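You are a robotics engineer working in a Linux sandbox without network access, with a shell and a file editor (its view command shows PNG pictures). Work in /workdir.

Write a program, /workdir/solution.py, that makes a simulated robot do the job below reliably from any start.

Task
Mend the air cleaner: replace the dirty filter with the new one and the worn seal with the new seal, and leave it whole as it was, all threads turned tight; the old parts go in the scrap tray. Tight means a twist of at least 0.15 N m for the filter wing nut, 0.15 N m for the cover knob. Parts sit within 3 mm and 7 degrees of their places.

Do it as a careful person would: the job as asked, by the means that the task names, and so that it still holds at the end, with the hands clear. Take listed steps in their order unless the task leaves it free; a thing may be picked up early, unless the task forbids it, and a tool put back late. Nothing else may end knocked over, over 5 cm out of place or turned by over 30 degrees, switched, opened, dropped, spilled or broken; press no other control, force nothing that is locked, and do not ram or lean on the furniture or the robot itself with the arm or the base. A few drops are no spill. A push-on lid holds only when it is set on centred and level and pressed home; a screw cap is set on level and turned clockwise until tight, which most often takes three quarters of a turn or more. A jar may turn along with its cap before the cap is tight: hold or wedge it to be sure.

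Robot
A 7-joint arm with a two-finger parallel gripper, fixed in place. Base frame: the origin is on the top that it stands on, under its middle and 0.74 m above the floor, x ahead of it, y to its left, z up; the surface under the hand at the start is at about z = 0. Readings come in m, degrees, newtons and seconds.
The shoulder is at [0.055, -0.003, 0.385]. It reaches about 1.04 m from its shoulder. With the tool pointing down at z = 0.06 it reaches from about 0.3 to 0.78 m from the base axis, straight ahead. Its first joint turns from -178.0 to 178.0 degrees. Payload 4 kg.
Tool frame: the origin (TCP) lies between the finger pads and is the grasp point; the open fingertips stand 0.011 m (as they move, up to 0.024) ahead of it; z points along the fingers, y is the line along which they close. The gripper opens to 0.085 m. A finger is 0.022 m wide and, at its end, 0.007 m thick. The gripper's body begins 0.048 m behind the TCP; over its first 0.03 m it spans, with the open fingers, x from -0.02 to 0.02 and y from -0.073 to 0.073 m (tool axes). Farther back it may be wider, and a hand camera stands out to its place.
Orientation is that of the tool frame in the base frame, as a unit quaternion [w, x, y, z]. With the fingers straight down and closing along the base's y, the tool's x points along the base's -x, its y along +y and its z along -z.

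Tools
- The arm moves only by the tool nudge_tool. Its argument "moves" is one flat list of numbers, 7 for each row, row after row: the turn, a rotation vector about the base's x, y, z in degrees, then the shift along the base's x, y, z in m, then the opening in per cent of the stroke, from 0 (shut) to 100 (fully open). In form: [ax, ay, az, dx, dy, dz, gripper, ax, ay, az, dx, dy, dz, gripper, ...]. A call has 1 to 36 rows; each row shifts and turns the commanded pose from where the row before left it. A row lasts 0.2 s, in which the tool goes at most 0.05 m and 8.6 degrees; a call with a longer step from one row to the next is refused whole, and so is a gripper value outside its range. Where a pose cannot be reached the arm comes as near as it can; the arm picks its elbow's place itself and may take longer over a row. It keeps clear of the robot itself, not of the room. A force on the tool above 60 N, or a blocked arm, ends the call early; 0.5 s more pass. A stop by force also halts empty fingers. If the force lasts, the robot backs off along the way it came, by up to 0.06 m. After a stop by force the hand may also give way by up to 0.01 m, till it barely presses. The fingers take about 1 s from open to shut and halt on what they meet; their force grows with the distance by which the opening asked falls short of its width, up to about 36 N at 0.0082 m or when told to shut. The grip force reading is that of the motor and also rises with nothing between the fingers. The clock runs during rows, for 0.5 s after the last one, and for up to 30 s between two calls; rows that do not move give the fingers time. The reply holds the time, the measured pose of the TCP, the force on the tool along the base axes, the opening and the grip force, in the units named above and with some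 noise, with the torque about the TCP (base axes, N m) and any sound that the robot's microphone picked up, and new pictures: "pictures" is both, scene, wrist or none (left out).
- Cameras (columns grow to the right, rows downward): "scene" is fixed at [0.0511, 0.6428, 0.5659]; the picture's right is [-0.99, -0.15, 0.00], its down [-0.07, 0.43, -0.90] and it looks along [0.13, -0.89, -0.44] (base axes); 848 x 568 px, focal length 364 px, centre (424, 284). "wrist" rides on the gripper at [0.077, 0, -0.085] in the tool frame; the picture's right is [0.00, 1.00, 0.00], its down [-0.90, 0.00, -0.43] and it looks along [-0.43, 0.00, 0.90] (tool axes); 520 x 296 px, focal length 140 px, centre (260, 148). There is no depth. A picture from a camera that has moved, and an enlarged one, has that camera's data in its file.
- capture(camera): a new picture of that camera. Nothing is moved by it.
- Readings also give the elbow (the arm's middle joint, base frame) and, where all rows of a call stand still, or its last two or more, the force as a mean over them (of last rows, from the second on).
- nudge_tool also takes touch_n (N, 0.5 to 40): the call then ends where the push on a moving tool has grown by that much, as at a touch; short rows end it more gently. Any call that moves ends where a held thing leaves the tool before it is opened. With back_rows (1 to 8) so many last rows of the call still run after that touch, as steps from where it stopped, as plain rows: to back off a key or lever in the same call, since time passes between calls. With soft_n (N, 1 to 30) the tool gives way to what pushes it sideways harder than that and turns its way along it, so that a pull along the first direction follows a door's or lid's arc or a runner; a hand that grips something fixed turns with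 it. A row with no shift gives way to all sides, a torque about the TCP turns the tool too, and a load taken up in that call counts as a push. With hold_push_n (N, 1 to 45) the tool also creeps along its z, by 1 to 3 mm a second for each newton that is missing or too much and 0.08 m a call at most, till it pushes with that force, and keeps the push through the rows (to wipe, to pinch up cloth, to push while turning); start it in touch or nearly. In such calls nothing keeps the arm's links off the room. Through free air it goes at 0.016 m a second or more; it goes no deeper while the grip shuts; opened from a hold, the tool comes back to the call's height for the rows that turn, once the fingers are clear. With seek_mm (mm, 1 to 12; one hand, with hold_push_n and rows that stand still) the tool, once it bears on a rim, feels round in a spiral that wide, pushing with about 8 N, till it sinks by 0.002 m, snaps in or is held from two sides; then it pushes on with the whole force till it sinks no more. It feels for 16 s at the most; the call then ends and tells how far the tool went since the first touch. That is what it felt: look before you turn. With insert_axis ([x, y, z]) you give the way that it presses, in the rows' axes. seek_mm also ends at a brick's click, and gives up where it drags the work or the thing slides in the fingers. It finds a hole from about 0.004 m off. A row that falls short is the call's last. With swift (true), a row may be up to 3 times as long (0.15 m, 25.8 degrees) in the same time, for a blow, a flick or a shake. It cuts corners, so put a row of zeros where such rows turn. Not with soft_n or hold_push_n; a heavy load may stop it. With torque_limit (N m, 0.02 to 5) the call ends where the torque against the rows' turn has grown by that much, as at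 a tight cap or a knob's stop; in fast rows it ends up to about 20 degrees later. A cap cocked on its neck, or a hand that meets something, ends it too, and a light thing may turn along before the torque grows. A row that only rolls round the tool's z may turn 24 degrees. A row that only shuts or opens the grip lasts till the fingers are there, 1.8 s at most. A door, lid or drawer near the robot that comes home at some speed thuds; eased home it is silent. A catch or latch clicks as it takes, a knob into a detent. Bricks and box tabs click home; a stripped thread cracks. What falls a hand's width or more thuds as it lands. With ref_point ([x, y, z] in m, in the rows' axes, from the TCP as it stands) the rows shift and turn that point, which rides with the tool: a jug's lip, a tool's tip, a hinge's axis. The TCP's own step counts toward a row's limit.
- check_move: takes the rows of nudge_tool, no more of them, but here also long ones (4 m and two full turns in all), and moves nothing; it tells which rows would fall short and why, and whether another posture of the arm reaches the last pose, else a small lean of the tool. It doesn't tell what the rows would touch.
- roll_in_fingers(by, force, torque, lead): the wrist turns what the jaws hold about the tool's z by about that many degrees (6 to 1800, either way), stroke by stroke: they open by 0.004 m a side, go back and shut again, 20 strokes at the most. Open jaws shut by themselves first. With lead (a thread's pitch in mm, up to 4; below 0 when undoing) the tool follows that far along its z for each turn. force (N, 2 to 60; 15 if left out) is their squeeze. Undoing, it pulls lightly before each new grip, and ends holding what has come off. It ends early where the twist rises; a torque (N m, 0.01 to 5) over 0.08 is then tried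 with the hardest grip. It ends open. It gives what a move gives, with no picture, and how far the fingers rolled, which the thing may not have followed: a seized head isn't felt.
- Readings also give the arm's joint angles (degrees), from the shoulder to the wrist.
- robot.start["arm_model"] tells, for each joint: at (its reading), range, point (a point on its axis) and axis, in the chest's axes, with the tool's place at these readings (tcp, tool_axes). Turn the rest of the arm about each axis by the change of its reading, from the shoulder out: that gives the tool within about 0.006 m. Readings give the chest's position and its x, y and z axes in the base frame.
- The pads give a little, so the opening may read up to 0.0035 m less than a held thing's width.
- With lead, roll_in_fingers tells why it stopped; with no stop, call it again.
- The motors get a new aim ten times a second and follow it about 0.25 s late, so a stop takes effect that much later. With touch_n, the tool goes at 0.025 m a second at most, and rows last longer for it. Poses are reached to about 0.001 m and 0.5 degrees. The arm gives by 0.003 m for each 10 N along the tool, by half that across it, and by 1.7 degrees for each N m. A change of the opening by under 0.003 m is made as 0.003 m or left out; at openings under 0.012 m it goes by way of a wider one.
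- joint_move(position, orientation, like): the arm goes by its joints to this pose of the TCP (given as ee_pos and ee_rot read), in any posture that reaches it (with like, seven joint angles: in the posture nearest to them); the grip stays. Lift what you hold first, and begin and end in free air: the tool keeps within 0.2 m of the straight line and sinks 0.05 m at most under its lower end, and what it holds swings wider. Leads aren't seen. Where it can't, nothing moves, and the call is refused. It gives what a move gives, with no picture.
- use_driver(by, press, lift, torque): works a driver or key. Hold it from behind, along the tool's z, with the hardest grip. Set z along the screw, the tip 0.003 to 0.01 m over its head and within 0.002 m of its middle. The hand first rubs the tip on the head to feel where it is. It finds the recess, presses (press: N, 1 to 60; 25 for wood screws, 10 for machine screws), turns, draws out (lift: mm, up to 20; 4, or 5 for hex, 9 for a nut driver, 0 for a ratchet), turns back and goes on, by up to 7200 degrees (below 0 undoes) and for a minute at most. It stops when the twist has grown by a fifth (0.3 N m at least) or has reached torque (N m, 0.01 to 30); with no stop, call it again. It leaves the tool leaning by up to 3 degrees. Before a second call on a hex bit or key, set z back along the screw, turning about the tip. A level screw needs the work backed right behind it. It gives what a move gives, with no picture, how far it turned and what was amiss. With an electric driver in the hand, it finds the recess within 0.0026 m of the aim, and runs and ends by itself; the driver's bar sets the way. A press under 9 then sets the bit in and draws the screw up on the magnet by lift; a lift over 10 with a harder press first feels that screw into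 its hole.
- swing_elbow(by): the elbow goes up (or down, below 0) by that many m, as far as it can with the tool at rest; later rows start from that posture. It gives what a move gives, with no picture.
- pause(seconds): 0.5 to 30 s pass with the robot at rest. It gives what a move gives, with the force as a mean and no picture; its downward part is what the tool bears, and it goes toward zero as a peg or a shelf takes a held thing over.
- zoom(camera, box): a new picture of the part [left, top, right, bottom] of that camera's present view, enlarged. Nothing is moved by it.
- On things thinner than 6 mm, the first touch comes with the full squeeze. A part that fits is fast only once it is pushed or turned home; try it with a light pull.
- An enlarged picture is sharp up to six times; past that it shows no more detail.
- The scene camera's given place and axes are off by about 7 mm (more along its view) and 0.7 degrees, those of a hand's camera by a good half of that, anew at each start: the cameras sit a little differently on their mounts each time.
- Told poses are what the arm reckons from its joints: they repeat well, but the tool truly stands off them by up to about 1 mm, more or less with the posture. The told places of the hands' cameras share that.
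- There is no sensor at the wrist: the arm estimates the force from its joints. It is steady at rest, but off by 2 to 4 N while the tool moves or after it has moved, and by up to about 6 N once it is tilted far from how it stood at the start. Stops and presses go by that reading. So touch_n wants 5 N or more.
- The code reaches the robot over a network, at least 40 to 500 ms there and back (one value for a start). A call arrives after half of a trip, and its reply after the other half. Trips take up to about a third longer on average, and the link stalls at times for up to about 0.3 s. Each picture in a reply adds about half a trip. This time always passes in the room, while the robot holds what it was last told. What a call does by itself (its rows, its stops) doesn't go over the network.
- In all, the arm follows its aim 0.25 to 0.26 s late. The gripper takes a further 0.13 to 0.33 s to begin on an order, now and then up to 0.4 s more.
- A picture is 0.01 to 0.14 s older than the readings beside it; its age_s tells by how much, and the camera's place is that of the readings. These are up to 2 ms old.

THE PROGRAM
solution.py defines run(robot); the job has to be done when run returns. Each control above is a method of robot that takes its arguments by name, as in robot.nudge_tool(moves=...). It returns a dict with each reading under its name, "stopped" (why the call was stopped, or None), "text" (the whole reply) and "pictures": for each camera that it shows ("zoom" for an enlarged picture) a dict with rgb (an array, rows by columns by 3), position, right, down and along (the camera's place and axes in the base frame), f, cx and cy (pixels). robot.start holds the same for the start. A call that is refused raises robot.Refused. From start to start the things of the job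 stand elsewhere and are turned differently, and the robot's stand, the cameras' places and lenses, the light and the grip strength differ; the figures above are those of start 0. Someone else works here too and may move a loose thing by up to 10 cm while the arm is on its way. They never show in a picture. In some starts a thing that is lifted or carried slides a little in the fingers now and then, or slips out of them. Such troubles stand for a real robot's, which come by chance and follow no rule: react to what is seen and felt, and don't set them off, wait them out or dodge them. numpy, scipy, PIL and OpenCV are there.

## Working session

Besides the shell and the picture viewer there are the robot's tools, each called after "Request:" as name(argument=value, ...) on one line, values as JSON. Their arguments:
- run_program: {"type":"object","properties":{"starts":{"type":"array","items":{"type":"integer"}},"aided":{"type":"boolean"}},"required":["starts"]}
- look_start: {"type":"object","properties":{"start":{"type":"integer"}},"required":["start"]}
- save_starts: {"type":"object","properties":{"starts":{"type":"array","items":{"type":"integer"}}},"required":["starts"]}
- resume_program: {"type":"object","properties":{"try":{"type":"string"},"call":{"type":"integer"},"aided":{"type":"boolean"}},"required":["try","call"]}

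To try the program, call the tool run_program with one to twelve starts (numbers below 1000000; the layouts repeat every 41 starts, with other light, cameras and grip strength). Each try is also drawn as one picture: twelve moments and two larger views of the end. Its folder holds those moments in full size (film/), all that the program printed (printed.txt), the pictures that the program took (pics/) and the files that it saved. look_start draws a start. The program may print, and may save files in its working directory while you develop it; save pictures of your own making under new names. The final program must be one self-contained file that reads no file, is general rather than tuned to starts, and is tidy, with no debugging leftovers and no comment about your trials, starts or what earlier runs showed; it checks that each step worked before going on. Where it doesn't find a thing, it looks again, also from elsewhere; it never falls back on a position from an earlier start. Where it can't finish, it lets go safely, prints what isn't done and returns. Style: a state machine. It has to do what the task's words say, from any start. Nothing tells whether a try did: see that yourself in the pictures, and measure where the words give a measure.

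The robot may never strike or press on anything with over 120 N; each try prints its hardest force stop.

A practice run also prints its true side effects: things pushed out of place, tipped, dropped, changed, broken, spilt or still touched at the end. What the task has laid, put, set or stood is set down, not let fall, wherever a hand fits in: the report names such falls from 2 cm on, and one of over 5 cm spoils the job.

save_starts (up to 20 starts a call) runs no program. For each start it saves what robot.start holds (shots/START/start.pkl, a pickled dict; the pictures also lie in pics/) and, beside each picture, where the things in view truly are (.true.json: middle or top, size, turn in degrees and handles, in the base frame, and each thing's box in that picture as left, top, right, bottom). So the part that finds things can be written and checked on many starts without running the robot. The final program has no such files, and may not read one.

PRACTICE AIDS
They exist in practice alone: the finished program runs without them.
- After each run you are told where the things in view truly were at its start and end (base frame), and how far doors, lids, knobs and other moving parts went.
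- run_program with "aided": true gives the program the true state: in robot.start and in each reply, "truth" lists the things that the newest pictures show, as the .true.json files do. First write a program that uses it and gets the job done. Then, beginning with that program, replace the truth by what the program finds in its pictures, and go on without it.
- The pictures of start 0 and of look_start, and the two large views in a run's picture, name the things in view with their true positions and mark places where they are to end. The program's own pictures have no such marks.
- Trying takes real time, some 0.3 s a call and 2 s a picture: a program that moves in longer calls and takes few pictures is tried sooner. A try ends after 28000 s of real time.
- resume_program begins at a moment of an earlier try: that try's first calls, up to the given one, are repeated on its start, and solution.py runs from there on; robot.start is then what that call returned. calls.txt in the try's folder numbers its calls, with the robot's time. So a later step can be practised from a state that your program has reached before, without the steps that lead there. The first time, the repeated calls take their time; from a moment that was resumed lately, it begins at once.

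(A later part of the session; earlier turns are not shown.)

```bash
cd /workdir; python3 -c "
import pickle,json,numpy as np
for i in (0,41,1,42,36,77,40):
    s=pickle.load(open(f'shots/{i}/start.pkl','rb'))
    print(i,s['ee_pos'],s['pictures']['scene']['position'],s['pictures']['scene']['f'],[(t['name'],t.get('centre'),t['yaw']) for t in json.load(open(f'shots/{i}/pics/000_scene.true.json'))['things']])
"
cat > solution.py <<'E'
import numpy as np
def proj(p,X):
    d=np.array(X)-p['position']; z=d@p['along']
    return np.array([p['cx']+p['f']*(d@p['right'])/z,p['cy']+p['f']*(d@p['down'])/z])
def run(robot):
    s=robot.start
    print(s['truth'])
    p=s['pictures']['scene']
    for box in ([390,140,500,230],[500,140,615,240],[385,220,500,300],[480,225,600,305],[355,315,465,425],[465,420,525,490],[490,355,530,390]):
        r=robot.zoom(camera='scene',box=box)
        z=r['pictures']['zoom']
        print({k:(v if k!='rgb' else v.shape) for k,v in z.items()}, r.keys())
        print(r['text'])
    r=robot.check_move(moves=[0,0,0,0.5,0,-0.2,100])
    print(r)
    r=robot.nudge_tool(moves=[0,0,0,0.01,0,0,100],pictures='wrist')
    print({k:v for k,v in r.items() if k!='pictures'})
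    r=robot.zoom(camera='wrist',box=[200,100,320,220])
    z=r['pictures']['zoom']
    print({k:(v if k!='rgb' else v.shape) for k,v in z.items()}, r.keys())
    print([a for a in dir(robot) if not a.startswith('_')])
E
```

```text
0 [0.2675, -0.426, 0.2664] [0.0511 0.6428 0.5659] 364.4 [('air cleaner base', [0.548, -0.338, 0.069], -85.0), ('new seal', [0.861, -0.509, 0.005], -123.0), ('new filter', [0.816, -0.404, 0.024], -158.0), ('air cleaner cover', [0.548, -0.338, 0.079], -85.0), ('cover knob', [0.548, -0.338, 0.139], -85.0), ('scrap tray', None, -45.0), ('scrap tray', [0.396, -0.085, 0.015], -45.0)]
41 [0.5223, -0.1504, 0.3643] [0.055  0.6462 0.7243] 414.1 [('air cleaner base', [0.548, -0.338, 0.069], -85.0), ('new seal', [0.861, -0.509, 0.005], -123.0), ('new filter', [0.816, -0.404, 0.024], -158.0), ('air cleaner cover', [0.548, -0.338, 0.079], -85.0), ('cover knob', [0.548, -0.338, 0.139], -85.0), ('scrap tray', None, -45.0), ('air cleaner leaflet', [0.776, -0.094, 0.133], -52.0), ('scrap tray', [0.396, -0.085, 0.015], -45.0)]
1 [0.4965, -0.221, 0.324] [ 0.0509 -0.6461  0.7224] 388.7 [('air cleaner base', [0.221, -0.435, 0.069], -58.0), ('new seal', [0.338, -0.714, 0.005], -31.0), ('new filter', [0.206, -0.607, 0.024], -58.0), ('air cleaner cover', [0.221, -0.435, 0.079], -58.0), ('cover knob', [0.221, -0.435, 0.139], -58.0), ('scrap tray', None, -90.0), ('air cleaner leaflet', [0.5, -0.52, 0.133], -94.0), ('scrap tray', [0.22, -0.19, 0.015], -90.0)]
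42 [0.0204, -0.4593, 0.3242] [ 0.2175 -0.6476  0.5622] 284.2 [('air cleaner base', [0.221, -0.435, 0.069], -58.0), ('new seal', [0.339, -0.714, 0.005], -31.0), ('new filter', [0.207, -0.607, 0.024], -58.0), ('air cleaner cover', [0.221, -0.435, 0.079], -58.0), ('cover knob', [0.221, -0.435, 0.139], -58.0), ('scrap tray', None, -90.0)]
36 [0.4731, 0.2658, 0.3642] [ 0.0528 -0.6444  0.7242] 359.0 [('air cleaner base', [0.407, -0.005, 0.069], -93.0), ('new seal', [0.181, 0.11, 0.005], 82.0), ('new filter', [0.031, -0.257, 0.024], -75.0), ('air cleaner cover', [0.407, -0.005, 0.079], -93.0), ('cover knob', [0.407, -0.005, 0.139], -93.0), ('scrap tray', None, -135.0), ('scrap tray', [0.516, 0.205, 0.015], -135.0)]
77 [0.5079, -0.1923, 0.3637] [ 0.2224 -0.495   0.5634] 327.0 [('air cleaner base', [0.407, -0.005, 0.069], -93.0), ('new seal', [0.181, 0.11, 0.005], 82.0), ('new filter', [0.031, -0.257, 0.024], -75.0), ('air cleaner cover', [0.407, -0.005, 0.079], -93.0), ('cover knob', [0.407, -0.005, 0.139], -93.0), ('scrap tray', None, -135.0), ('air cleaner leaflet', [0.636, -0.144, 0.133], -143.0)]
40 [0.2371, -0.4295, 0.2663] [ 0.3998 -0.4968  0.562 ] 361.1 [('air cleaner base', [0.496, -0.276, 0.069], 19.0), ('new seal', [0.619, -0.502, 0.005], -87.0), ('new filter', [0.649, -0.386, 0.024], 169.0), ('air cleaner cover', [0.496, -0.276, 0.079], 19.0), ('cover knob', [0.496, -0.276, 0.139], 19.0), ('scrap tray', None, -45.0)]
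```

Request:
run_program(starts=[2], aided=true)

```text
start 2: the program ran to its end; ended at 2 s after 10 calls; force stops 0; side effects: none; picture: runs/004_start2/film.png
truly, at the start (base frame, m): air cleaner base middle [0.502, -0.225, 0.069], turned -67.0 degrees; new seal middle [0.677, -0.317, 0.005], turned -108.0 degrees; new filter middle [0.561, -0.43, 0.024], turned -93.0 degrees; air cleaner cover middle [0.502, -0.225, 0.079], turned -67.0 degrees; cover knob middle [0.502, -0.225, 0.139], turned -67.0 degrees; scrap tray top [0.361, -0.05, 0.004], turned -45.0 degrees
truly, at the end (base frame, m): air cleaner base middle [0.502, -0.225, 0.069], turned -67.0 degrees; new seal middle [0.677, -0.317, 0.005], turned -108.0 degrees; new filter middle [0.561, -0.43, 0.024], turned -93.0 degrees; air cleaner cover middle [0.502, -0.225, 0.079], turned -67.0 degrees; cover knob middle [0.502, -0.225, 0.139], turned -67.0 degrees; scrap tray top [0.361, -0.05, 0.004], turned -45.0 degrees
eaner cover', 'centre': [0.502, -0.225, 0.079], 'size': [0.099, 0.099, 0.098], 'yaw': -67.0, 'tilt': 0, 'foot_top_z': [0.03, 0.128]}, {'name': 'cover knob', 'centre': [0.502, -0.225, 0.139], 'size': [0.03, 0.03, 0.023], 'yaw': -67.0, 'tilt': 0, 'foot_top_z': [0.128, 0.151]}, {'name': 'scrap tray', 'top': [0.361, -0.05, 0.004], 'size': [0.17, 0.12], 'yaw': -45.0}], 'pictures': {}}
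{'stopped': None, 'text': "time: 1.7\nee_pos: [0.2957, -0.3601, 0.3557]\nee_rot: [0.0, 0.0, 1.0, 0.0]\nforce: [0.4, -0.1, 1.8]\ntorque: [-0.08, 0.06, -0.02]\nwidth: 0.0853\nfinger_force: 0.1\njoint angles: [-53.7, 19.1, 4.5, 92.7, -1.5, 68.2, -121.5]\nelbow: [0.1382, -0.1149, 0.782]\njoints allow a turn about the tool's z of: [60.0, -360.0]\nchest position: [0.0002, -0.0001, 0.3847]\nchest axes: [[1.0, 0.0, 0.0], [0.0, 1.0, 0.0], [0.0, 0.0, 1.0]]", 'time': 1.7, 'ee_pos': [0.2957, -0.3601, 0.3557], 'ee_rot': [0.0, 0.0, 1.0, 0.0], 'force': [0.4, -0.1, 1.8], 'torque': [-0.08, 0.06, -0.02], 'width': 0.0853, 'finger_force': 0.1, 'joint angles': [-53.7, 19.1, 4.5, 92.7, -1.5, 68.2, -121.5], 'elbow': [0.1382, -0.1149, 0.782], "joints allow a turn about the tool's z of": [60.0, -360.0], 'chest position': [0.0002, -0.0001, 0.3847], 'chest axes': [[1.0, 0.0, 0.0], [0.0, 1.0, 0.0], [0.0, 0.0, 1.0]], 'truth': [{'name': 'air cleaner base', 'centre': [0.502, -0.225, 0.069], 'size': [0.16, 0.12, 0.137], 'yaw': -67.0, 'tilt': 0, 'foot_top_z': [0.0, 0.137]}, {'name': 'new seal', 'centre': [0.677, -0.317, 0.005], 'size': [0.046, 0.046, 0.01], 'yaw': -108.0, 'tilt': 0, 'foot_top_z': [0.0, 0.01]}, {'name': 'new filter', 'centre': [0.561, -0.43, 0.024], 'size': [0.058, 0.058, 0.048], 'yaw': -93.0, 'tilt': 0, 'foot_top_z': [0.0, 0.048]}, {'name': 'air cleaner cover', 'centre': [0.502, -0.225, 0.079], 'size': [0.099, 0.099, 0.098], 'yaw': -67.0, 'tilt': 0, 'foot_top_z': [0.03, 0.128]}, {'name': 'cover knob', 'centre': [0.502, -0.225, 0.139], 'size': [0.03, 0.03, 0.023], 'yaw': -67.0, 'tilt': 0, 'foot_top_z': [0.128, 0.151]}, {'name': 'scrap tray', 'top': [0.361, -0.05, 0.004], 'size': [0.17, 0.12], 'yaw': -45.0}]}
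{'position': array([ 0.2187, -0.3611,  0.4399]), 'right': array([-2.e-04,  1.e+00, -2.e-04]), 'down': array([9.030e-01, 3.000e-04, 4.297e-01]), 'along': array([ 4.297e-01, -1.000e-04, -9.030e-01]), 'f': 344.2, 'cx': 260.0, 'cy': 118.4, 'age_s': 0.046, 'rgb': (296, 520, 3)} dict_keys(['stopped', 'text', '2.47 times; it has an f, cx and cy of its own', 'truth', 'pictures'])
['Refused', 'start']
```

```bash
cd /workdir; ls -R runs/004_start2; cat runs/004_start2/calls.txt; cut -c1-700 runs/004_start2/printed.txt | head -40
```

```text
runs/004_start2:
calls.txt
film
film.png
pics
printed.txt
solution.py

runs/004_start2/film:
00_0s.png
01_0s.png
02_0s.png
03_0s.png
04_0s.png
05_0s.png
06_2s.png
07_2s.png
08_2s.png
09_2s.png
10_2s.png
11_2s.png

runs/004_start2/pics:
000_scene.json
000_scene.png
000_wrist.json
000_wrist.png
001_zoom.json
001_zoom.png
002_zoom.json
002_zoom.png
003_zoom.json
003_zoom.png
004_zoom.json
004_zoom.png
005_zoom.json
005_zoom.png
006_zoom.json
006_zoom.png
007_zoom.json
007_zoom.png
009_wrist.json
009_wrist.png
010_zoom.json
010_zoom.png
1 0.1 s zoom
2 0.2 s zoom
3 0.3 s zoom
4 0.4 s zoom
5 0.5 s zoom
6 0.7 s zoom
7 0.8 s zoom
8 0.9 s check_move
9 1.7 s nudge_tool
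10 1.8 s zoom
[{'name': 'air cleaner base', 'centre': [0.502, -0.225, 0.069], 'size': [0.16, 0.12, 0.137], 'yaw': -67.0, 'tilt': 0, 'foot_top_z': [0.0, 0.137]}, {'name': 'new seal', 'centre': [0.677, -0.317, 0.005], 'size': [0.046, 0.046, 0.01], 'yaw': -108.0, 'tilt': 0, 'foot_top_z': [0.0, 0.01]}, {'name': 'new filter', 'centre': [0.561, -0.43, 0.024], 'size': [0.058, 0.058, 0.048], 'yaw': -93.0, 'tilt': 0, 'foot_top_z': [0.0, 0.048]}, {'name': 'air cleaner cover', 'centre': [0.502, -0.225, 0.079], 'size': [0.099, 0.099, 0.098], 'yaw': -67.0, 'tilt': 0, 'foot_top_z': [0.03, 0.128]}, {'name': 'cover knob', 'centre': [0.502, -0.225, 0.139], 'size': [0.03, 0.03, 0.023], 'yaw': -67.0, 'tilt': 0, 'foot_top_z'
{'position': array([ 0.402 , -0.4958,  0.7227]), 'right': array([ 0.896 , -0.4441,  0.    ]), 'down': array([-0.3645, -0.7354, -0.5713]), 'along': array([ 0.2537,  0.5119, -0.8207]), 'f': 2370.4, 'cx': 291.5, 'cy': 908.8, 'age_s': 0.041, 'rgb': (568, 848, 3)} dict_keys(['stopped', 'text', '6.31 times; it has an f, cx and cy of its own', 'truth', 'pictures'])
6.31 times; it has an f, cx and cy of its own
{'position': array([ 0.402 , -0.4958,  0.7227]), 'right': array([ 0.896 , -0.4441,  0.    ]), 'down': array([-0.3645, -0.7354, -0.5713]), 'along': array([ 0.2537,  0.5119, -0.8207]), 'f': 2133.3, 'cx': -334.3, 'cy': 817.9, 'age_s': 0.028, 'rgb': (568, 848, 3)} dict_keys(['stopped', 'text', '5.68 times; it has an f, cx and cy of its own', 'truth', 'pictures'])
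5.68 times; it has an f, cx and cy of its own
{'position': array([ 0.402 , -0.4958,  0.7227]), 'right': array([ 0.896 , -0.4441,  0.    ]), 'down': array([-0.3645, -0.7354, -0.5713]), 'along': array([ 0.2537,  0.5119, -0.8207]), 'f': 2666.6, 'cx': 292.6, 'cy': 454.4, 'age_s': 0.048, 'rgb': (568, 848, 3)} dict_keys(['stopped', 'text', '7.10 times; it has an f, cx and cy of its own', 'truth', 'pictures'])
7.10 times; it has an f, cx and cy of its own
{'position': array([ 0.402 , -0.4958,  0.7227]), 'right': array([ 0.896 , -0.4441,  0.    ]), 'down': array([-0.3645, -0.7354, -0.5713]), 'along': array([ 0.2537,  0.5119, -0.8207]), 'f': 2654.1, 'cx': -395.7, 'cy': 418.3, 'age_s': 0.036, 'rgb': (568, 848, 3)} dict_keys(['stopped', 'text', '7.07 times; it has an f, cx and cy of its own', 'truth', 'pictures'])
7.07 times; it has an f, cx and cy of its own
{'position': array([ 0.402 , -0.4958,  0.7227]), 'right': array([ 0.896 , -0.4441,  0.    ]), 'down': array([-0.3645, -0.7354, -0.5713]), 'along': array([ 0.2537,  0.5119, -0.8207]), 'f': 1939.4, 'cx': 496.3, 'cy': -160.1, 'age_s': 0.046, 'rgb': (568, 848, 3)} dict_keys(['stopped', 'text', '5.16 times; it has an f, cx and cy of its own', 'truth', 'pictures'])
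5.16 times; it has an f, cx and cy of its own
{'position': array([ 0.402 , -0.4958,  0.7227]), 'right': array([ 0.896 , -0.4441,  0.    ]), 'down': array([-0.3645, -0.7354, -0.5713]), 'along': array([ 0.2537,  0.5119, -0.8207]), 'f': 3047.6, 'cx': -152.1, 'cy': -1103.5, 'age_s': 0.043, 'rgb': (568, 848, 3)} dict_keys(['stopped', 'text', '8.11 times; it has an f, cx and cy of its own', 'truth', 'pictures'])
8.11 times; it has an f, cx and cy of its own
{'position': array([ 0.402 , -0.4958,  0.7227]), 'right': array([ 0.896 , -0.4441,  0.    ]), 'down': array([-0.3645, -0.7354, -0.5713]), 'along': array([ 0.2537,  0.5119, -0.8207]), 'f': 6009.3, 'cx': -952.0, 'cy': -1132.0, 'age_s': 0.04, 'rgb': (568, 848, 3)} dict_keys(['stopped', 'text', '16.00 times; it has an f, cx and cy of its own', 'truth', 'pictures'])
16.00 times; it has an f, cx and cy of its own
{'stopped': None, 'text': 'would fall short: row 1 (row 1: joint 4 at its end (1 is at the shoulder); short by 0.099 m and 0.0 degrees; no clear posture reaches the last pose from here; it does with the tool turned by [0.0, -30.0, 0.0] degrees about the base axes)', 'would fall short': 'row 1 (row 1: joint 4 at its end (1 is at the shoulder); short by 0.099 m and 0.0 degrees; no clear posture reaches the last pose from here; it does with the tool turned by [0.0, -30.0, 0.0] degrees about the base axes)', 'truth': [{'name': 'air cleaner base', 'centre': [0.502, -0.225, 0.069], 'size': [0.16, 0.12, 0.137], 'yaw': -67.0, 'tilt': 0, 'foot_top_z': [0.0, 0.137]}, {'name': 'new seal', 'centre': [0.
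{'stopped': None, 'text': "time: 1.7\nee_pos: [0.2957, -0.3601, 0.3557]\nee_rot: [0.0, 0.0, 1.0, 0.0]\nforce: [0.4, -0.1, 1.8]\ntorque: [-0.08, 0.06, -0.02]\nwidth: 0.0853\nfinger_force: 0.1\njoint angles: [-53.7, 19.1, 4.5, 92.7, -1.5, 68.2, -121.5]\nelbow: [0.1382, -0.1149, 0.782]\njoints allow a turn about the tool's z of: [60.0, -360.0]\nchest position: [0.0002, -0.0001, 0.3847]\nchest axes: [[1.0, 0.0, 0.0], [0.0, 1.0, 0.0], [0.0, 0.0, 1.0]]", 'time': 1.7, 'ee_pos': [0.2957, -0.3601, 0.3557], 'ee_rot': [0.0, 0.0, 1.0, 0.0], 'force': [0.4, -0.1, 1.8], 'torque': [-0.08, 0.06, -0.02], 'width': 0.0853, 'finger_force': 0.1, 'joint angles': [-53.7, 19.1, 4.5, 92.7, -1.5, 68.2, -121.5], 'elbow
{'position': array([ 0.2187, -0.3611,  0.4399]), 'right': array([-2.e-04,  1.e+00, -2.e-04]), 'down': array([9.030e-01, 3.000e-04, 4.297e-01]), 'along': array([ 4.297e-01, -1.000e-04, -9.030e-01]), 'f': 344.2, 'cx': 260.0, 'cy': 118.4, 'age_s': 0.046, 'rgb': (296, 520, 3)} dict_keys(['stopped', 'text', '2.47 times; it has an f, cx and cy of its own', 'truth', 'pictures'])
['Refused', 'start']
```

```bash
cd /workdir; cat > tile.py <<'E'
import sys,cv2,numpy as np
def tile(files,out,cols=2,w=None,label=True):
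    ims=[]
    for f in files:
        im=cv2.imread(f) if isinstance(f,str) else f
        if w: im=cv2.resize(im,(w,int(round(im.shape[0]*w/im.shape[1]))),interpolation=cv2.INTER_AREA if w<im.shape[1] else cv2.INTER_CUBIC)
        if label and isinstance(f,str): cv2.putText(im,f.split('/')[-1][:-4],(4,16),0,0.5,(0,255,255),1)
        ims.append(im)
    H=max(i.shape[0] for i in ims);W=max(i.shape[1] for i in ims)
    rows=(len(ims)+cols-1)//cols
    c=np.zeros((rows*H,cols*W,3),np.uint8)
    for k,i in enumerate(ims): c[k//cols*H:k//cols*H+i.shape[0],k%cols*W:k%cols*W+i.shape[1]]=i
    cv2.imwrite(out,c)
if __name__=='__main__':
    tile(sys.argv[4:],sys.argv[1],int(sys.argv[2]),int(sys.argv[3]) or None)
E
python3 tile.py view/a.jpg 2 0 runs/004_start2/pics/00[1-7]_zoom.png runs/004_start2/pics/009_wrist.png
```

```text
(no output)
```

View /workdir/view/a.jpg

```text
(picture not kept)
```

```bash
cd /workdir; mkdir -p dev; cat > dev/xlib.py <<'E'
import numpy as np, math
from scipy.spatial.transform import Rotation as Rot
np.set_printoptions(precision=4,suppress=True,linewidth=200)
def proj(p,X):
    d=np.array(X)-p['position']; z=d@p['along']
    return np.array([p['cx']+p['f']*(d@p['right'])/z,p['cy']+p['f']*(d@p['down'])/z])
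def down(yaw,tilt=0):
    """tool -x points along yaw; tilt>0 leans the fingers toward -x (away from camera)"""
    R=np.array([[-1,0,0],[0,1,0],[0,0,-1.]])
    return Rot.from_euler('z',yaw,degrees=True).as_matrix()@Rot.from_euler('y',-tilt,degrees=True).as_matrix()@R
def tip(w): return 0.011+math.sqrt(0.0575**2-(0.037-(0.085-w)/2)**2)-0.044
class X:
    def __init__(s,robot):
        s.r=robot; s.last=robot.start; s.g=100; s.truth=robot.start.get('truth',[]); s.scene=None
        if 'scene' in robot.start.get('pictures',{}): s.scene=robot.start['pictures']['scene']
    def call(s,name,quiet=False,**k):
        r=getattr(s.r,name)(**k)
        if 'ee_pos' in r: s.last=r
        if 'truth' in r: s.truth=r['truth']
        if 'scene' in r.get('pictures',{}): s.scene=r['pictures']['scene']
        if not quiet and name not in('zoom','capture'):
            print(name,{a:b for a,b in k.items() if a!='moves'},'->',' | '.join(l for l in r['text'].split('\n') if not l.startswith(('chest','elbow'))))
        return r
    @property
    def p(s): return np.array(s.last['ee_pos'])
    @property
    def R(s):
        w,x,y,z=s.last['ee_rot']; return Rot.from_quat([x,y,z,w]).as_matrix()
    def T(s,n):
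        for t in s.truth:
            if t['name']==n: return t
    def show(s,*names):
        for t in s.truth:
            if not names or any(n in t['name'] for n in names): print('   T',t)
    def go(s,p=None,R=None,g=None,step=0.04,astep=8,still=0,**k):
        p=s.p if p is None else np.array(p,float); R=s.R if R is None else R
        if g is not None: s.g=g
        d=p-s.p; rv=Rot.from_matrix(R@s.R.T).as_rotvec(degrees=True)
        n=max(1,int(np.ceil(max(np.linalg.norm(d)/step,np.linalg.norm(rv)/astep))))
        rows=[[*(rv/n),*(d/n),s.g]]*n+[[0]*6+[s.g]]*still
        for i in range(0,len(rows),36):
            r=s.call('nudge_tool',moves=[float(v) for row in rows[i:i+36] for v in row],**k)
        return r
    def rel(s,d,**k): return s.go(s.p+np.array(d),**k)
    def grip(s,g,**k):
        s.g=g; return s.call('nudge_tool',moves=[0]*6+[g],**k)
    def zoomat(s,cam,X,half):
        if cam=='scene':
            if s.scene is None: s.call('capture',camera='scene')
            p=s.scene; W,H=848,568
        else:
            R=s.R; p=dict(position=s.p+R@[0.077,0,-0.085],right=R@[0,1,0],down=R@[-.903,0,-.43],along=R@[-.43,0,.903],f=139.6,cx=260,cy=148); W,H=520,296
        u=proj(p,X); z=(np.array(X)-p['position'])@p['along']; h=half*p['f']/z
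        box=[int(max(0,u[0]-h*W/H)),int(max(0,u[1]-h)),int(min(W,u[0]+h*W/H)),int(min(H,u[1]+h))]
        return s.call('zoom',camera=cam,box=box)['pictures']['zoom']
E
cat > dev/mk.sh <<'E'
#!/bin/bash
cat /workdir/dev/xlib.py - > /workdir/solution.py
E
chmod +x dev/mk.sh
dev/mk.sh <<'E'
def run(robot):
    x=X(robot)
    c=np.array(x.T('cover knob')['centre']); c[2]=0
    x.go(c+[0,0,0.24],down(-25),pictures='both')
    x.go(c+[0,0,0.24],down(-25))
    x.zoomat('scene',x.p+[0,0,0.06],0.12)
    x.zoomat('wrist',c+[0,0,0.14],0.06)
    x.go(c+[0,0,0.16],down(-25),g=55,step=0.02,pictures='wrist')
    x.zoomat('wrist',c+[0,0,0.14],0.03)
    x.grip(0)
    x.zoomat('wrist',c+[0,0,0.14],0.03)
    x.show('knob','base','cover')
    for i in range(3):
        r=x.call('roll_in_fingers',by=-720,lead=-1.0,force=30)
        x.call('capture',camera='wrist'); x.show('knob','base')
        if r['stopped']: break
E
```

```text
(no output)
```

Request:
run_program(starts=[2], aided=true)

```text
start 2: the program ran to its end; ended at 201 s after 14 calls; force stops 0; side effects: none; picture: runs/005_start2/film.png
truly, at the start (base frame, m): air cleaner base middle [0.502, -0.225, 0.069], turned -67.0 degrees; new seal middle [0.677, -0.317, 0.005], turned -108.0 degrees; new filter middle [0.561, -0.43, 0.024], turned -93.0 degrees; air cleaner cover middle [0.502, -0.225, 0.079], turned -67.0 degrees; cover knob middle [0.502, -0.225, 0.139], turned -67.0 degrees; scrap tray top [0.361, -0.05, 0.004], turned -45.0 degrees
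truly, at the end (base frame, m): air cleaner base middle [0.502, -0.225, 0.069], turned -67.0 degrees; new seal middle [0.677, -0.317, 0.005], turned -108.0 degrees; new filter middle [0.561, -0.43, 0.024], turned -93.0 degrees; air cleaner cover middle [0.502, -0.225, 0.079], turned -67.0 degrees; cover knob middle [0.502, -0.225, 0.145], turned -72.0 degrees; scrap tray top [0.361, -0.05, 0.004], turned -45.0 degrees; scrap tray middle [0.361, -0.05, 0.015], turned -45.0 degrees; air cleaner leaflet middle [0.773, -0.054, 0.133], turned -33.0 degrees
 turn about the tool's z of: [50.0, -360.0]
   T {'name': 'air cleaner base', 'centre': [0.502, -0.225, 0.069], 'size': [0.16, 0.12, 0.137], 'yaw': -67.0, 'tilt': 0, 'foot_top_z': [0.0, 0.137]}
   T {'name': 'air cleaner cover', 'centre': [0.502, -0.225, 0.079], 'size': [0.099, 0.099, 0.098], 'yaw': -67.0, 'tilt': 0, 'foot_top_z': [0.03, 0.128]}
   T {'name': 'cover knob', 'centre': [0.502, -0.225, 0.139], 'size': [0.03, 0.03, 0.023], 'yaw': -67.0, 'tilt': 0, 'foot_top_z': [0.128, 0.151]}
roll_in_fingers {'by': -720, 'lead': -1.0, 'force': 30} -> time: 67.5 | ee_pos: [0.5016, -0.2252, 0.1617] | ee_rot: [0.0, 0.974, -0.226, -0.003] | force: [-0.4, -0.5, 2.8] | mean force: [-0.44, -0.46, 2.79] | torque: [-0.05, -0.11, -0.11] | width: 0.0436 | finger_force: 0.1 | joint angles: [-31.3, 42.2, -6.8, 94.3, 6.7, 44.2, -4.7] | fingers rolled: -720.0 | strokes: 5
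   T {'name': 'air cleaner base', 'centre': [0.502, -0.225, 0.069], 'size': [0.16, 0.12, 0.137], 'yaw': -67.0, 'tilt': 0, 'foot_top_z': [0.0, 0.137]}
   T {'name': 'cover knob', 'centre': [0.502, -0.225, 0.141], 'size': [0.03, 0.03, 0.023], 'yaw': -71.0, 'tilt': 0, 'foot_top_z': [0.13, 0.153]}
roll_in_fingers {'by': -720, 'lead': -1.0, 'force': 30} -> time: 129.5 | ee_pos: [0.5024, -0.2253, 0.1639] | ee_rot: [-0.002, 0.225, 0.974, -0.007] | force: [1.6, 0.0, 2.8] | mean force: [1.54, 0.09, 2.86] | torque: [0.03, 0.31, -0.13] | width: 0.0428 | finger_force: 0.0 | joint angles: [-52.5, 50.6, -44.6, 93.6, 43.1, 54.3, 145.9] | fingers rolled: -720.0 | strokes: 5
   T {'name': 'air cleaner base', 'centre': [0.502, -0.225, 0.069], 'size': [0.16, 0.12, 0.137], 'yaw': -67.0, 'tilt': 0, 'foot_top_z': [0.0, 0.137]}
   T {'name': 'cover knob', 'centre': [0.502, -0.225, 0.143], 'size': [0.03, 0.03, 0.023], 'yaw': -72.0, 'tilt': 0, 'foot_top_z': [0.132, 0.155]}
roll_in_fingers {'by': -720, 'lead': -1.0, 'force': 30} -> time: 200.9 | ee_pos: [0.5017, -0.2255, 0.1658] | ee_rot: [0.004, 0.224, 0.975, -0.001] | force: [-1.8, -2.8, 0.7] | mean force: [-1.9, -2.65, 0.68] | torque: [0.48, -0.25, -0.21] | width: 0.0436 | finger_force: 0.1 | joint angles: [-52.3, 49.4, -42.7, 94.2, 40.6, 52.4, 148.1] | fingers rolled: -720.0 | strokes: 5
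   T {'name': 'air cleaner base', 'centre': [0.502, -0.225, 0.069], 'size': [0.16, 0.12, 0.137], 'yaw': -67.0, 'tilt': 0, 'foot_top_z': [0.0, 0.137]}
   T {'name': 'cover knob', 'centre': [0.502, -0.225, 0.145], 'size': [0.03, 0.03, 0.023], 'yaw': -72.0, 'tilt': 0, 'foot_top_z': [0.134, 0.157]}
```

```bash
cd /workdir; head -12 runs/005_start2/printed.txt; ls runs/005_start2/pics/*.png; python3 tile.py view/a.jpg 2 848 runs/005_start2/pics/00[1-9]_zoom.png runs/005_start2/pics/00[1-9]_wrist.png runs/005_start2/pics/014_wrist.png
```

```text
nudge_tool {'pictures': 'both'} -> time: 2.2 | ee_pos: [0.5026, -0.2253, 0.2395] | ee_rot: [0.001, 0.216, 0.976, -0.001] | force: [0.9, 0.3, 1.3] | torque: [0.03, 0.12, -0.13] | width: 0.0853 | finger_force: 0.0 | joint angles: [-18.7, 34.9, 13.2, 90.9, -9.0, 55.2, -170.2] | joints allow a turn about the tool's z of: [50.0, -360.0]
nudge_tool {} -> time: 3.0 | ee_pos: [0.5014, -0.2247, 0.2403] | ee_rot: [0.002, 0.216, 0.976, 0.0] | force: [0.4, 1.8, 1.2] | torque: [-0.22, 0.06, -0.07] | width: 0.0853 | finger_force: 0.1 | joint angles: [-17.8, 34.7, 14.6, 91.3, -10.1, 55.1, -169.1] | joints allow a turn about the tool's z of: [50.0, -360.0]
nudge_tool {'pictures': 'wrist'} -> time: 4.8 | ee_pos: [0.5018, -0.2256, 0.1592] | ee_rot: [-0.003, 0.216, 0.976, 0.001] | force: [0.4, 0.4, 3.3] | torque: [0.0, -0.13, -0.26] | width: 0.0472 | finger_force: 0.1 | joint angles: [-14.4, 43.0, 20.4, 95.0, -19.4, 45.9, -161.4] | joints allow a turn about the tool's z of: [50.0, -360.0]
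nudge_tool {} -> time: 6.8 | ee_pos: [0.5017, -0.2254, 0.1594] | ee_rot: [-0.003, 0.216, 0.976, 0.001] | force: [1.5, 1.8, 2.9] | mean force: [0.72, 1.16, 3.06] | torque: [-0.17, 0.03, -0.06] | width: 0.0292 | finger_force: 24.6 | joint angles: [-14.4, 43.0, 20.4, 95.1, -19.4, 45.8, -161.4] | joints allow a turn about the tool's z of: [50.0, -360.0]
   T {'name': 'air cleaner base', 'centre': [0.502, -0.225, 0.069], 'size': [0.16, 0.12, 0.137], 'yaw': -67.0, 'tilt': 0, 'foot_top_z': [0.0, 0.137]}
   T {'name': 'air cleaner cover', 'centre': [0.502, -0.225, 0.079], 'size': [0.099, 0.099, 0.098], 'yaw': -67.0, 'tilt': 0, 'foot_top_z': [0.03, 0.128]}
   T {'name': 'cover knob', 'centre': [0.502, -0.225, 0.139], 'size': [0.03, 0.03, 0.023], 'yaw': -67.0, 'tilt': 0, 'foot_top_z': [0.128, 0.151]}
roll_in_fingers {'by': -720, 'lead': -1.0, 'force': 30} -> time: 67.5 | ee_pos: [0.5016, -0.2252, 0.1617] | ee_rot: [0.0, 0.974, -0.226, -0.003] | force: [-0.4, -0.5, 2.8] | mean force: [-0.44, -0.46, 2.79] | torque: [-0.05, -0.11, -0.11] | width: 0.0436 | finger_force: 0.1 | joint angles: [-31.3, 42.2, -6.8, 94.3, 6.7, 44.2, -4.7] | fingers rolled: -720.0 | strokes: 5
   T {'name': 'air cleaner base', 'centre': [0.502, -0.225, 0.069], 'size': [0.16, 0.12, 0.137], 'yaw': -67.0, 'tilt': 0, 'foot_top_z': [0.0, 0.137]}
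   T {'name': 'cover knob', 'centre': [0.502, -0.225, 0.141], 'size': [0.03, 0.03, 0.023], 'yaw': -71.0, 'tilt': 0, 'foot_top_z': [0.13, 0.153]}
roll_in_fingers {'by': -720, 'lead': -1.0, 'force': 30} -> time: 129.5 | ee_pos: [0.5024, -0.2253, 0.1639] | ee_rot: [-0.002, 0.225, 0.974, -0.007] | force: [1.6, 0.0, 2.8] | mean force: [1.54, 0.09, 2.86] | torque: [0.03, 0.31, -0.13] | width: 0.0428 | finger_force: 0.0 | joint angles: [-52.5, 50.6, -44.6, 93.6, 43.1, 54.3, 145.9] | fingers rolled: -720.0 | strokes: 5
   T {'name': 'air cleaner base', 'centre': [0.502, -0.225, 0.069], 'size': [0.16, 0.12, 0.137], 'yaw': -67.0, 'tilt': 0, 'foot_top_z': [0.0, 0.137]}
runs/005_start2/pics/000_scene.png
runs/005_start2/pics/000_wrist.png
runs/005_start2/pics/001_scene.png
runs/005_start2/pics/001_wrist.png
runs/005_start2/pics/003_zoom.png
runs/005_start2/pics/004_zoom.png
runs/005_start2/pics/005_wrist.png
runs/005_start2/pics/006_zoom.png
runs/005_start2/pics/008_zoom.png
runs/005_start2/pics/011_wrist.png
runs/005_start2/pics/014_wrist.png
runs/005_start2/pics/017_wrist.png
```

View /workdir/view/a.jpg

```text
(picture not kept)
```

```bash
cd /workdir; cat runs/005_start2/calls.txt; dev/mk.sh <<'E'
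def run(robot):
    x=X(robot)
    print(robot.start.keys())
    c=np.array([0.502,-0.225,0])
    for i in range(3):
        r=x.call('roll_in_fingers',by=-720,lead=-1.0,force=30)
        x.call('capture',camera='wrist'); x.show('knob')
        if r['stopped'] or r['width']<0.035: break
    x.g=0
    x.rel([0,0,0.04],step=0.01,pictures='wrist',touch_n=10); x.show('knob')
    x.zoomat('wrist',x.p+[0,0,-0.03],0.04)
E
```

```text
1 2.2 s nudge_tool
2 3.0 s nudge_tool
3 3.1 s zoom
4 3.2 s zoom
5 4.8 s nudge_tool
6 4.9 s zoom
7 6.8 s nudge_tool
8 6.9 s zoom
9 67.5 s roll_in_fingers
10 67.6 s capture
11 129.5 s roll_in_fingers
12 129.6 s capture
13 200.9 s roll_in_fingers
14 201.0 s capture
```

Request:
resume_program(try="005_start2", call=13, aided=true)

```text
start 2: the program ran to its end; ended at 223 s after 4 calls; force stops 0; side effects: ac knob is still touched; picture: runs/006_start2/film.png
truly, at the start (base frame, m): air cleaner base middle [0.502, -0.225, 0.069], turned -67.0 degrees; new seal middle [0.677, -0.317, 0.005], turned -108.0 degrees; new filter middle [0.561, -0.43, 0.024], turned -93.0 degrees; air cleaner cover middle [0.502, -0.225, 0.079], turned -67.0 degrees; cover knob middle [0.502, -0.225, 0.139], turned -67.0 degrees; scrap tray top [0.361, -0.05, 0.004], turned -45.0 degrees
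truly, at the end (base frame, m): air cleaner base middle [0.502, -0.225, 0.069], turned -67.0 degrees; new seal middle [0.677, -0.317, 0.005], turned -108.0 degrees; new filter middle [0.561, -0.43, 0.024], turned -93.0 degrees; air cleaner cover middle [0.502, -0.225, 0.079], turned -67.0 degrees; cover knob middle [0.501, -0.226, 0.191], turned 128.0 degrees; scrap tray top [0.361, -0.05, 0.004], turned -45.0 degrees; scrap tray middle [0.361, -0.05, 0.015], turned -45.0 degrees; air cleaner leaflet middle [0.773, -0.054, 0.133], turned -33.0 degrees
dict_keys(['stopped', 'text', 'time', 'ee_pos', 'ee_rot', 'force', 'mean force', 'torque', 'width', 'finger_force', 'joint angles', 'elbow', 'chest position', 'chest axes', 'fingers rolled', 'strokes', 'truth', 'pictures', 'arm_model'])
roll_in_fingers {'by': -720, 'lead': -1.0, 'force': 30} -> time: 220.7 | ee_pos: [0.5006, -0.2257, 0.1716] | ee_rot: [0.006, 0.051, 0.999, 0.0] | force: [-0.4, 0.4, 2.1] | torque: [-0.2, -0.22, -0.12] | width: 0.0288 | finger_force: 24.6 | joint angles: [-55.0, 50.7, -47.7, 94.2, 44.1, 54.9, 165.5] | fingers rolled: -200.0 | strokes: 2 | stopped: it has come off its thread and is still held
   T {'name': 'cover knob', 'centre': [0.501, -0.226, 0.151], 'size': [0.03, 0.03, 0.023], 'yaw': 128.0, 'tilt': 1, 'foot_top_z': [0.139, 0.163]}
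nudge_tool {'pictures': 'wrist', 'touch_n': 10} -> time: 223.0 | ee_pos: [0.5005, -0.2257, 0.2117] | ee_rot: [0.006, 0.051, 0.999, -0.001] | force: [-0.1, -2.7, 0.1] | torque: [0.46, -0.12, -0.3] | width: 0.0288 | finger_force: 24.8 | joint angles: [-56.3, 47.4, -50.3, 92.2, 40.9, 59.6, 167.9] | joints allow a turn about the tool's z of: [360.0, -20.0]
   T {'name': 'cover knob', 'centre': [0.501, -0.226, 0.191], 'size': [0.03, 0.03, 0.023], 'yaw': 128.0, 'tilt': 1, 'foot_top_z': [0.179, 0.203]}
```

```bash
cd /workdir; d=$(ls -d runs/* | tail -1); echo $d; cat $d/printed.txt $d/calls.txt; ls $d/pics/*.png
```

```text
runs/006_start2
dict_keys(['stopped', 'text', 'time', 'ee_pos', 'ee_rot', 'force', 'mean force', 'torque', 'width', 'finger_force', 'joint angles', 'elbow', 'chest position', 'chest axes', 'fingers rolled', 'strokes', 'truth', 'pictures', 'arm_model'])
roll_in_fingers {'by': -720, 'lead': -1.0, 'force': 30} -> time: 220.7 | ee_pos: [0.5006, -0.2257, 0.1716] | ee_rot: [0.006, 0.051, 0.999, 0.0] | force: [-0.4, 0.4, 2.1] | torque: [-0.2, -0.22, -0.12] | width: 0.0288 | finger_force: 24.6 | joint angles: [-55.0, 50.7, -47.7, 94.2, 44.1, 54.9, 165.5] | fingers rolled: -200.0 | strokes: 2 | stopped: it has come off its thread and is still held
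   T {'name': 'cover knob', 'centre': [0.501, -0.226, 0.151], 'size': [0.03, 0.03, 0.023], 'yaw': 128.0, 'tilt': 1, 'foot_top_z': [0.139, 0.163]}
nudge_tool {'pictures': 'wrist', 'touch_n': 10} -> time: 223.0 | ee_pos: [0.5005, -0.2257, 0.2117] | ee_rot: [0.006, 0.051, 0.999, -0.001] | force: [-0.1, -2.7, 0.1] | torque: [0.46, -0.12, -0.3] | width: 0.0288 | finger_force: 24.8 | joint angles: [-56.3, 47.4, -50.3, 92.2, 40.9, 59.6, 167.9] | joints allow a turn about the tool's z of: [360.0, -20.0]
   T {'name': 'cover knob', 'centre': [0.501, -0.226, 0.191], 'size': [0.03, 0.03, 0.023], 'yaw': 128.0, 'tilt': 1, 'foot_top_z': [0.179, 0.203]}
1 2.2 s nudge_tool
2 3.0 s nudge_tool
3 3.1 s zoom
4 3.2 s zoom
5 4.8 s nudge_tool
6 4.9 s zoom
7 6.8 s nudge_tool
8 6.9 s zoom
9 67.5 s roll_in_fingers
10 67.6 s capture
11 129.5 s roll_in_fingers
12 129.6 s capture
13 200.9 s roll_in_fingers
14 220.7 s roll_in_fingers
15 220.7 s capture
16 223.0 s nudge_tool
17 223.1 s zoom
runs/006_start2/pics/021_wrist.png
runs/006_start2/pics/022_wrist.png
runs/006_start2/pics/023_zoom.png
```

```bash
cd /workdir; dev/mk.sh <<'E'
def run(robot):
    x=X(robot); x.g=0
    c=np.array([0.502,-0.225,0])
    x.go([0.44,-0.36,0.21],down(-40))
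    x.go([0.44,-0.36,0.045],down(-40),still=3)
    x.rel([0,0,-0.02],step=0.002,touch_n=5,pictures='wrist'); x.show('knob')
    x.grip(55,pictures='wrist'); x.show('knob')
    x.rel([0,0,0.06],pictures='wrist'); x.zoomat('wrist',[0.44,-0.36,0.015],0.03)
    x.rel([0,0,0.12])
    x.go(c+[0,0,0.20],down(-60),g=70,still=2)
    x.zoomat('wrist',c+[0,0,0.12],0.04)
    x.go(c+[0,0,0.139],down(-60),step=0.01,still=2)
    x.grip(0,pictures='wrist'); x.zoomat('wrist',c+[0,0,0.125],0.04)
    x.rel([0,0,0.02],step=0.004,still=3)
    x.rel([0,0,0.11],step=0.02,pictures='both',still=3); x.show('cover')
    x.zoomat('scene',c+[0,0,0.1],0.09)
    x.go([0.33,-0.24,x.p[2]],down(-60))
    x.go([0.33,-0.24,0.12],down(-60),still=3)
    x.rel([0,0,-0.02],step=0.002,touch_n=5,pictures='wrist'); x.show('cover')
    x.grip(70)
    x.rel([0,0,0.12])
    x.go(c+[0,0,0.20],down(-25),g=70,still=2,pictures='both'); x.show()
    x.zoomat('wrist',c+[0,0,0.10],0.05)
    x.zoomat('wrist',c+[0,0,0.11],0.03)
    x.zoomat('scene',c+[0,0,0.07],0.08)
E
```

```text
(no output)
```

Request:
resume_program(try="006_start2", call=16, aided=true)

```text
start 2: the program ran to its end; ended at 256 s after 24 calls; force stops 0; side effects: none; picture: runs/007_start2/film.png
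truly, at the start (base frame, m): air cleaner base middle [0.502, -0.225, 0.069], turned -67.0 degrees; new seal middle [0.677, -0.317, 0.005], turned -108.0 degrees; new filter middle [0.561, -0.43, 0.024], turned -93.0 degrees; air cleaner cover middle [0.502, -0.225, 0.079], turned -67.0 degrees; cover knob middle [0.502, -0.225, 0.139], turned -67.0 degrees; scrap tray top [0.361, -0.05, 0.004], turned -45.0 degrees
truly, at the end (base frame, m): air cleaner base middle [0.502, -0.225, 0.069], turned -67.0 degrees; new seal middle [0.677, -0.317, 0.005], turned -108.0 degrees; new filter middle [0.561, -0.43, 0.024], turned -93.0 degrees; air cleaner cover middle [0.33, -0.24, 0.049], turned -67.0 degrees; filter wing nut middle [0.502, -0.225, 0.096], turned -67.0 degrees; cover knob middle [0.441, -0.359, 0.012], turned 95.0 degrees; dirty filter middle [0.502, -0.225, 0.064], turned -67.0 degrees; scrap tray top [0.361, -0.05, 0.004], turned -45.0 degrees; scrap tray middle [0.361, -0.05, 0.015], turned -45.0 degrees; air cleaner leaflet middle [0.773, -0.054, 0.133], turned -33.0 degrees
lt': 0, 'foot_top_z': [0.0, 0.023]}
nudge_tool {} -> time: 252.8 | ee_pos: [0.3304, -0.24, 0.1086] | ee_rot: [0.0, 0.498, 0.867, -0.002] | force: [1.2, -0.5, 3.1] | mean force: [1.26, -0.61, 3.17] | torque: [0.06, 0.09, -0.1] | width: 0.0598 | finger_force: 0.2 | joint angles: [-58.8, 41.3, -24.0, 122.3, 41.0, 24.5, 122.1] | joints allow a turn about the tool's z of: [360.0, -80.0]
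nudge_tool {} -> time: 253.9 | ee_pos: [0.3303, -0.2394, 0.2289] | ee_rot: [0.001, 0.498, 0.867, -0.004] | force: [-1.1, 0.5, 2.2] | torque: [-0.13, -0.31, -0.36] | width: 0.0598 | finger_force: 0.0 | joint angles: [-71.5, 27.6, -40.7, 116.6, 25.9, 44.7, 135.4] | joints allow a turn about the tool's z of: [360.0, -80.0]
nudge_tool {'pictures': 'both'} -> time: 255.9 | ee_pos: [0.5015, -0.2253, 0.1992] | ee_rot: [-0.002, 0.219, 0.976, 0.003] | force: [-1.7, 1.4, 2.4] | mean force: [-1.17, 0.94, 1.7] | torque: [-0.17, -0.51, 0.04] | width: 0.0598 | finger_force: 0.0 | joint angles: [-52.8, 46.6, -43.8, 91.8, 36.5, 57.1, 152.1] | joints allow a turn about the tool's z of: [360.0, -40.0]
   T {'name': 'air cleaner base', 'centre': [0.502, -0.225, 0.069], 'size': [0.16, 0.12, 0.137], 'yaw': -67.0, 'tilt': 0, 'foot_top_z': [0.0, 0.137]}
   T {'name': 'new seal', 'centre': [0.677, -0.317, 0.005], 'size': [0.046, 0.046, 0.01], 'yaw': -108.0, 'tilt': 0, 'foot_top_z': [0.0, 0.01]}
   T {'name': 'new filter', 'centre': [0.561, -0.43, 0.024], 'size': [0.058, 0.058, 0.048], 'yaw': -93.0, 'tilt': 0, 'foot_top_z': [0.0, 0.048]}
   T {'name': 'air cleaner cover', 'centre': [0.33, -0.24, 0.049], 'size': [0.099, 0.099, 0.098], 'yaw': -67.0, 'tilt': 0, 'foot_top_z': [0.0, 0.098]}
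   T {'name': 'filter wing nut', 'centre': [0.502, -0.225, 0.096], 'size': [0.04, 0.019, 0.017], 'yaw': -67.0, 'tilt': 0, 'foot_top_z': [0.088, 0.105]}
   T {'name': 'cover knob', 'centre': [0.441, -0.359, 0.012], 'size': [0.03, 0.03, 0.023], 'yaw': 95.0, 'tilt': 0, 'foot_top_z': [0.0, 0.023]}
   T {'name': 'dirty filter', 'centre': [0.502, -0.225, 0.064], 'size': [0.058, 0.058, 0.048], 'yaw': -67.0, 'tilt': 0, 'foot_top_z': [0.04, 0.088]}
   T {'name': 'scrap tray', 'top': [0.361, -0.05, 0.004], 'size': [0.17, 0.12], 'yaw': -45.0}
   T {'name': 'scrap tray', 'centre': [0.361, -0.05, 0.015], 'size': [0.19, 0.14, 0.03], 'yaw': -45.0, 'tilt': 0, 'foot_top_z': [0.0, 0.03]}
   T {'name': 'air cleaner leaflet', 'centre': [0.773, -0.054, 0.133], 'size': [0.42, 0.193, 0.265], 'yaw': -33.0, 'tilt': 0, 'foot_top_z': [0.0, 0.265]}
```

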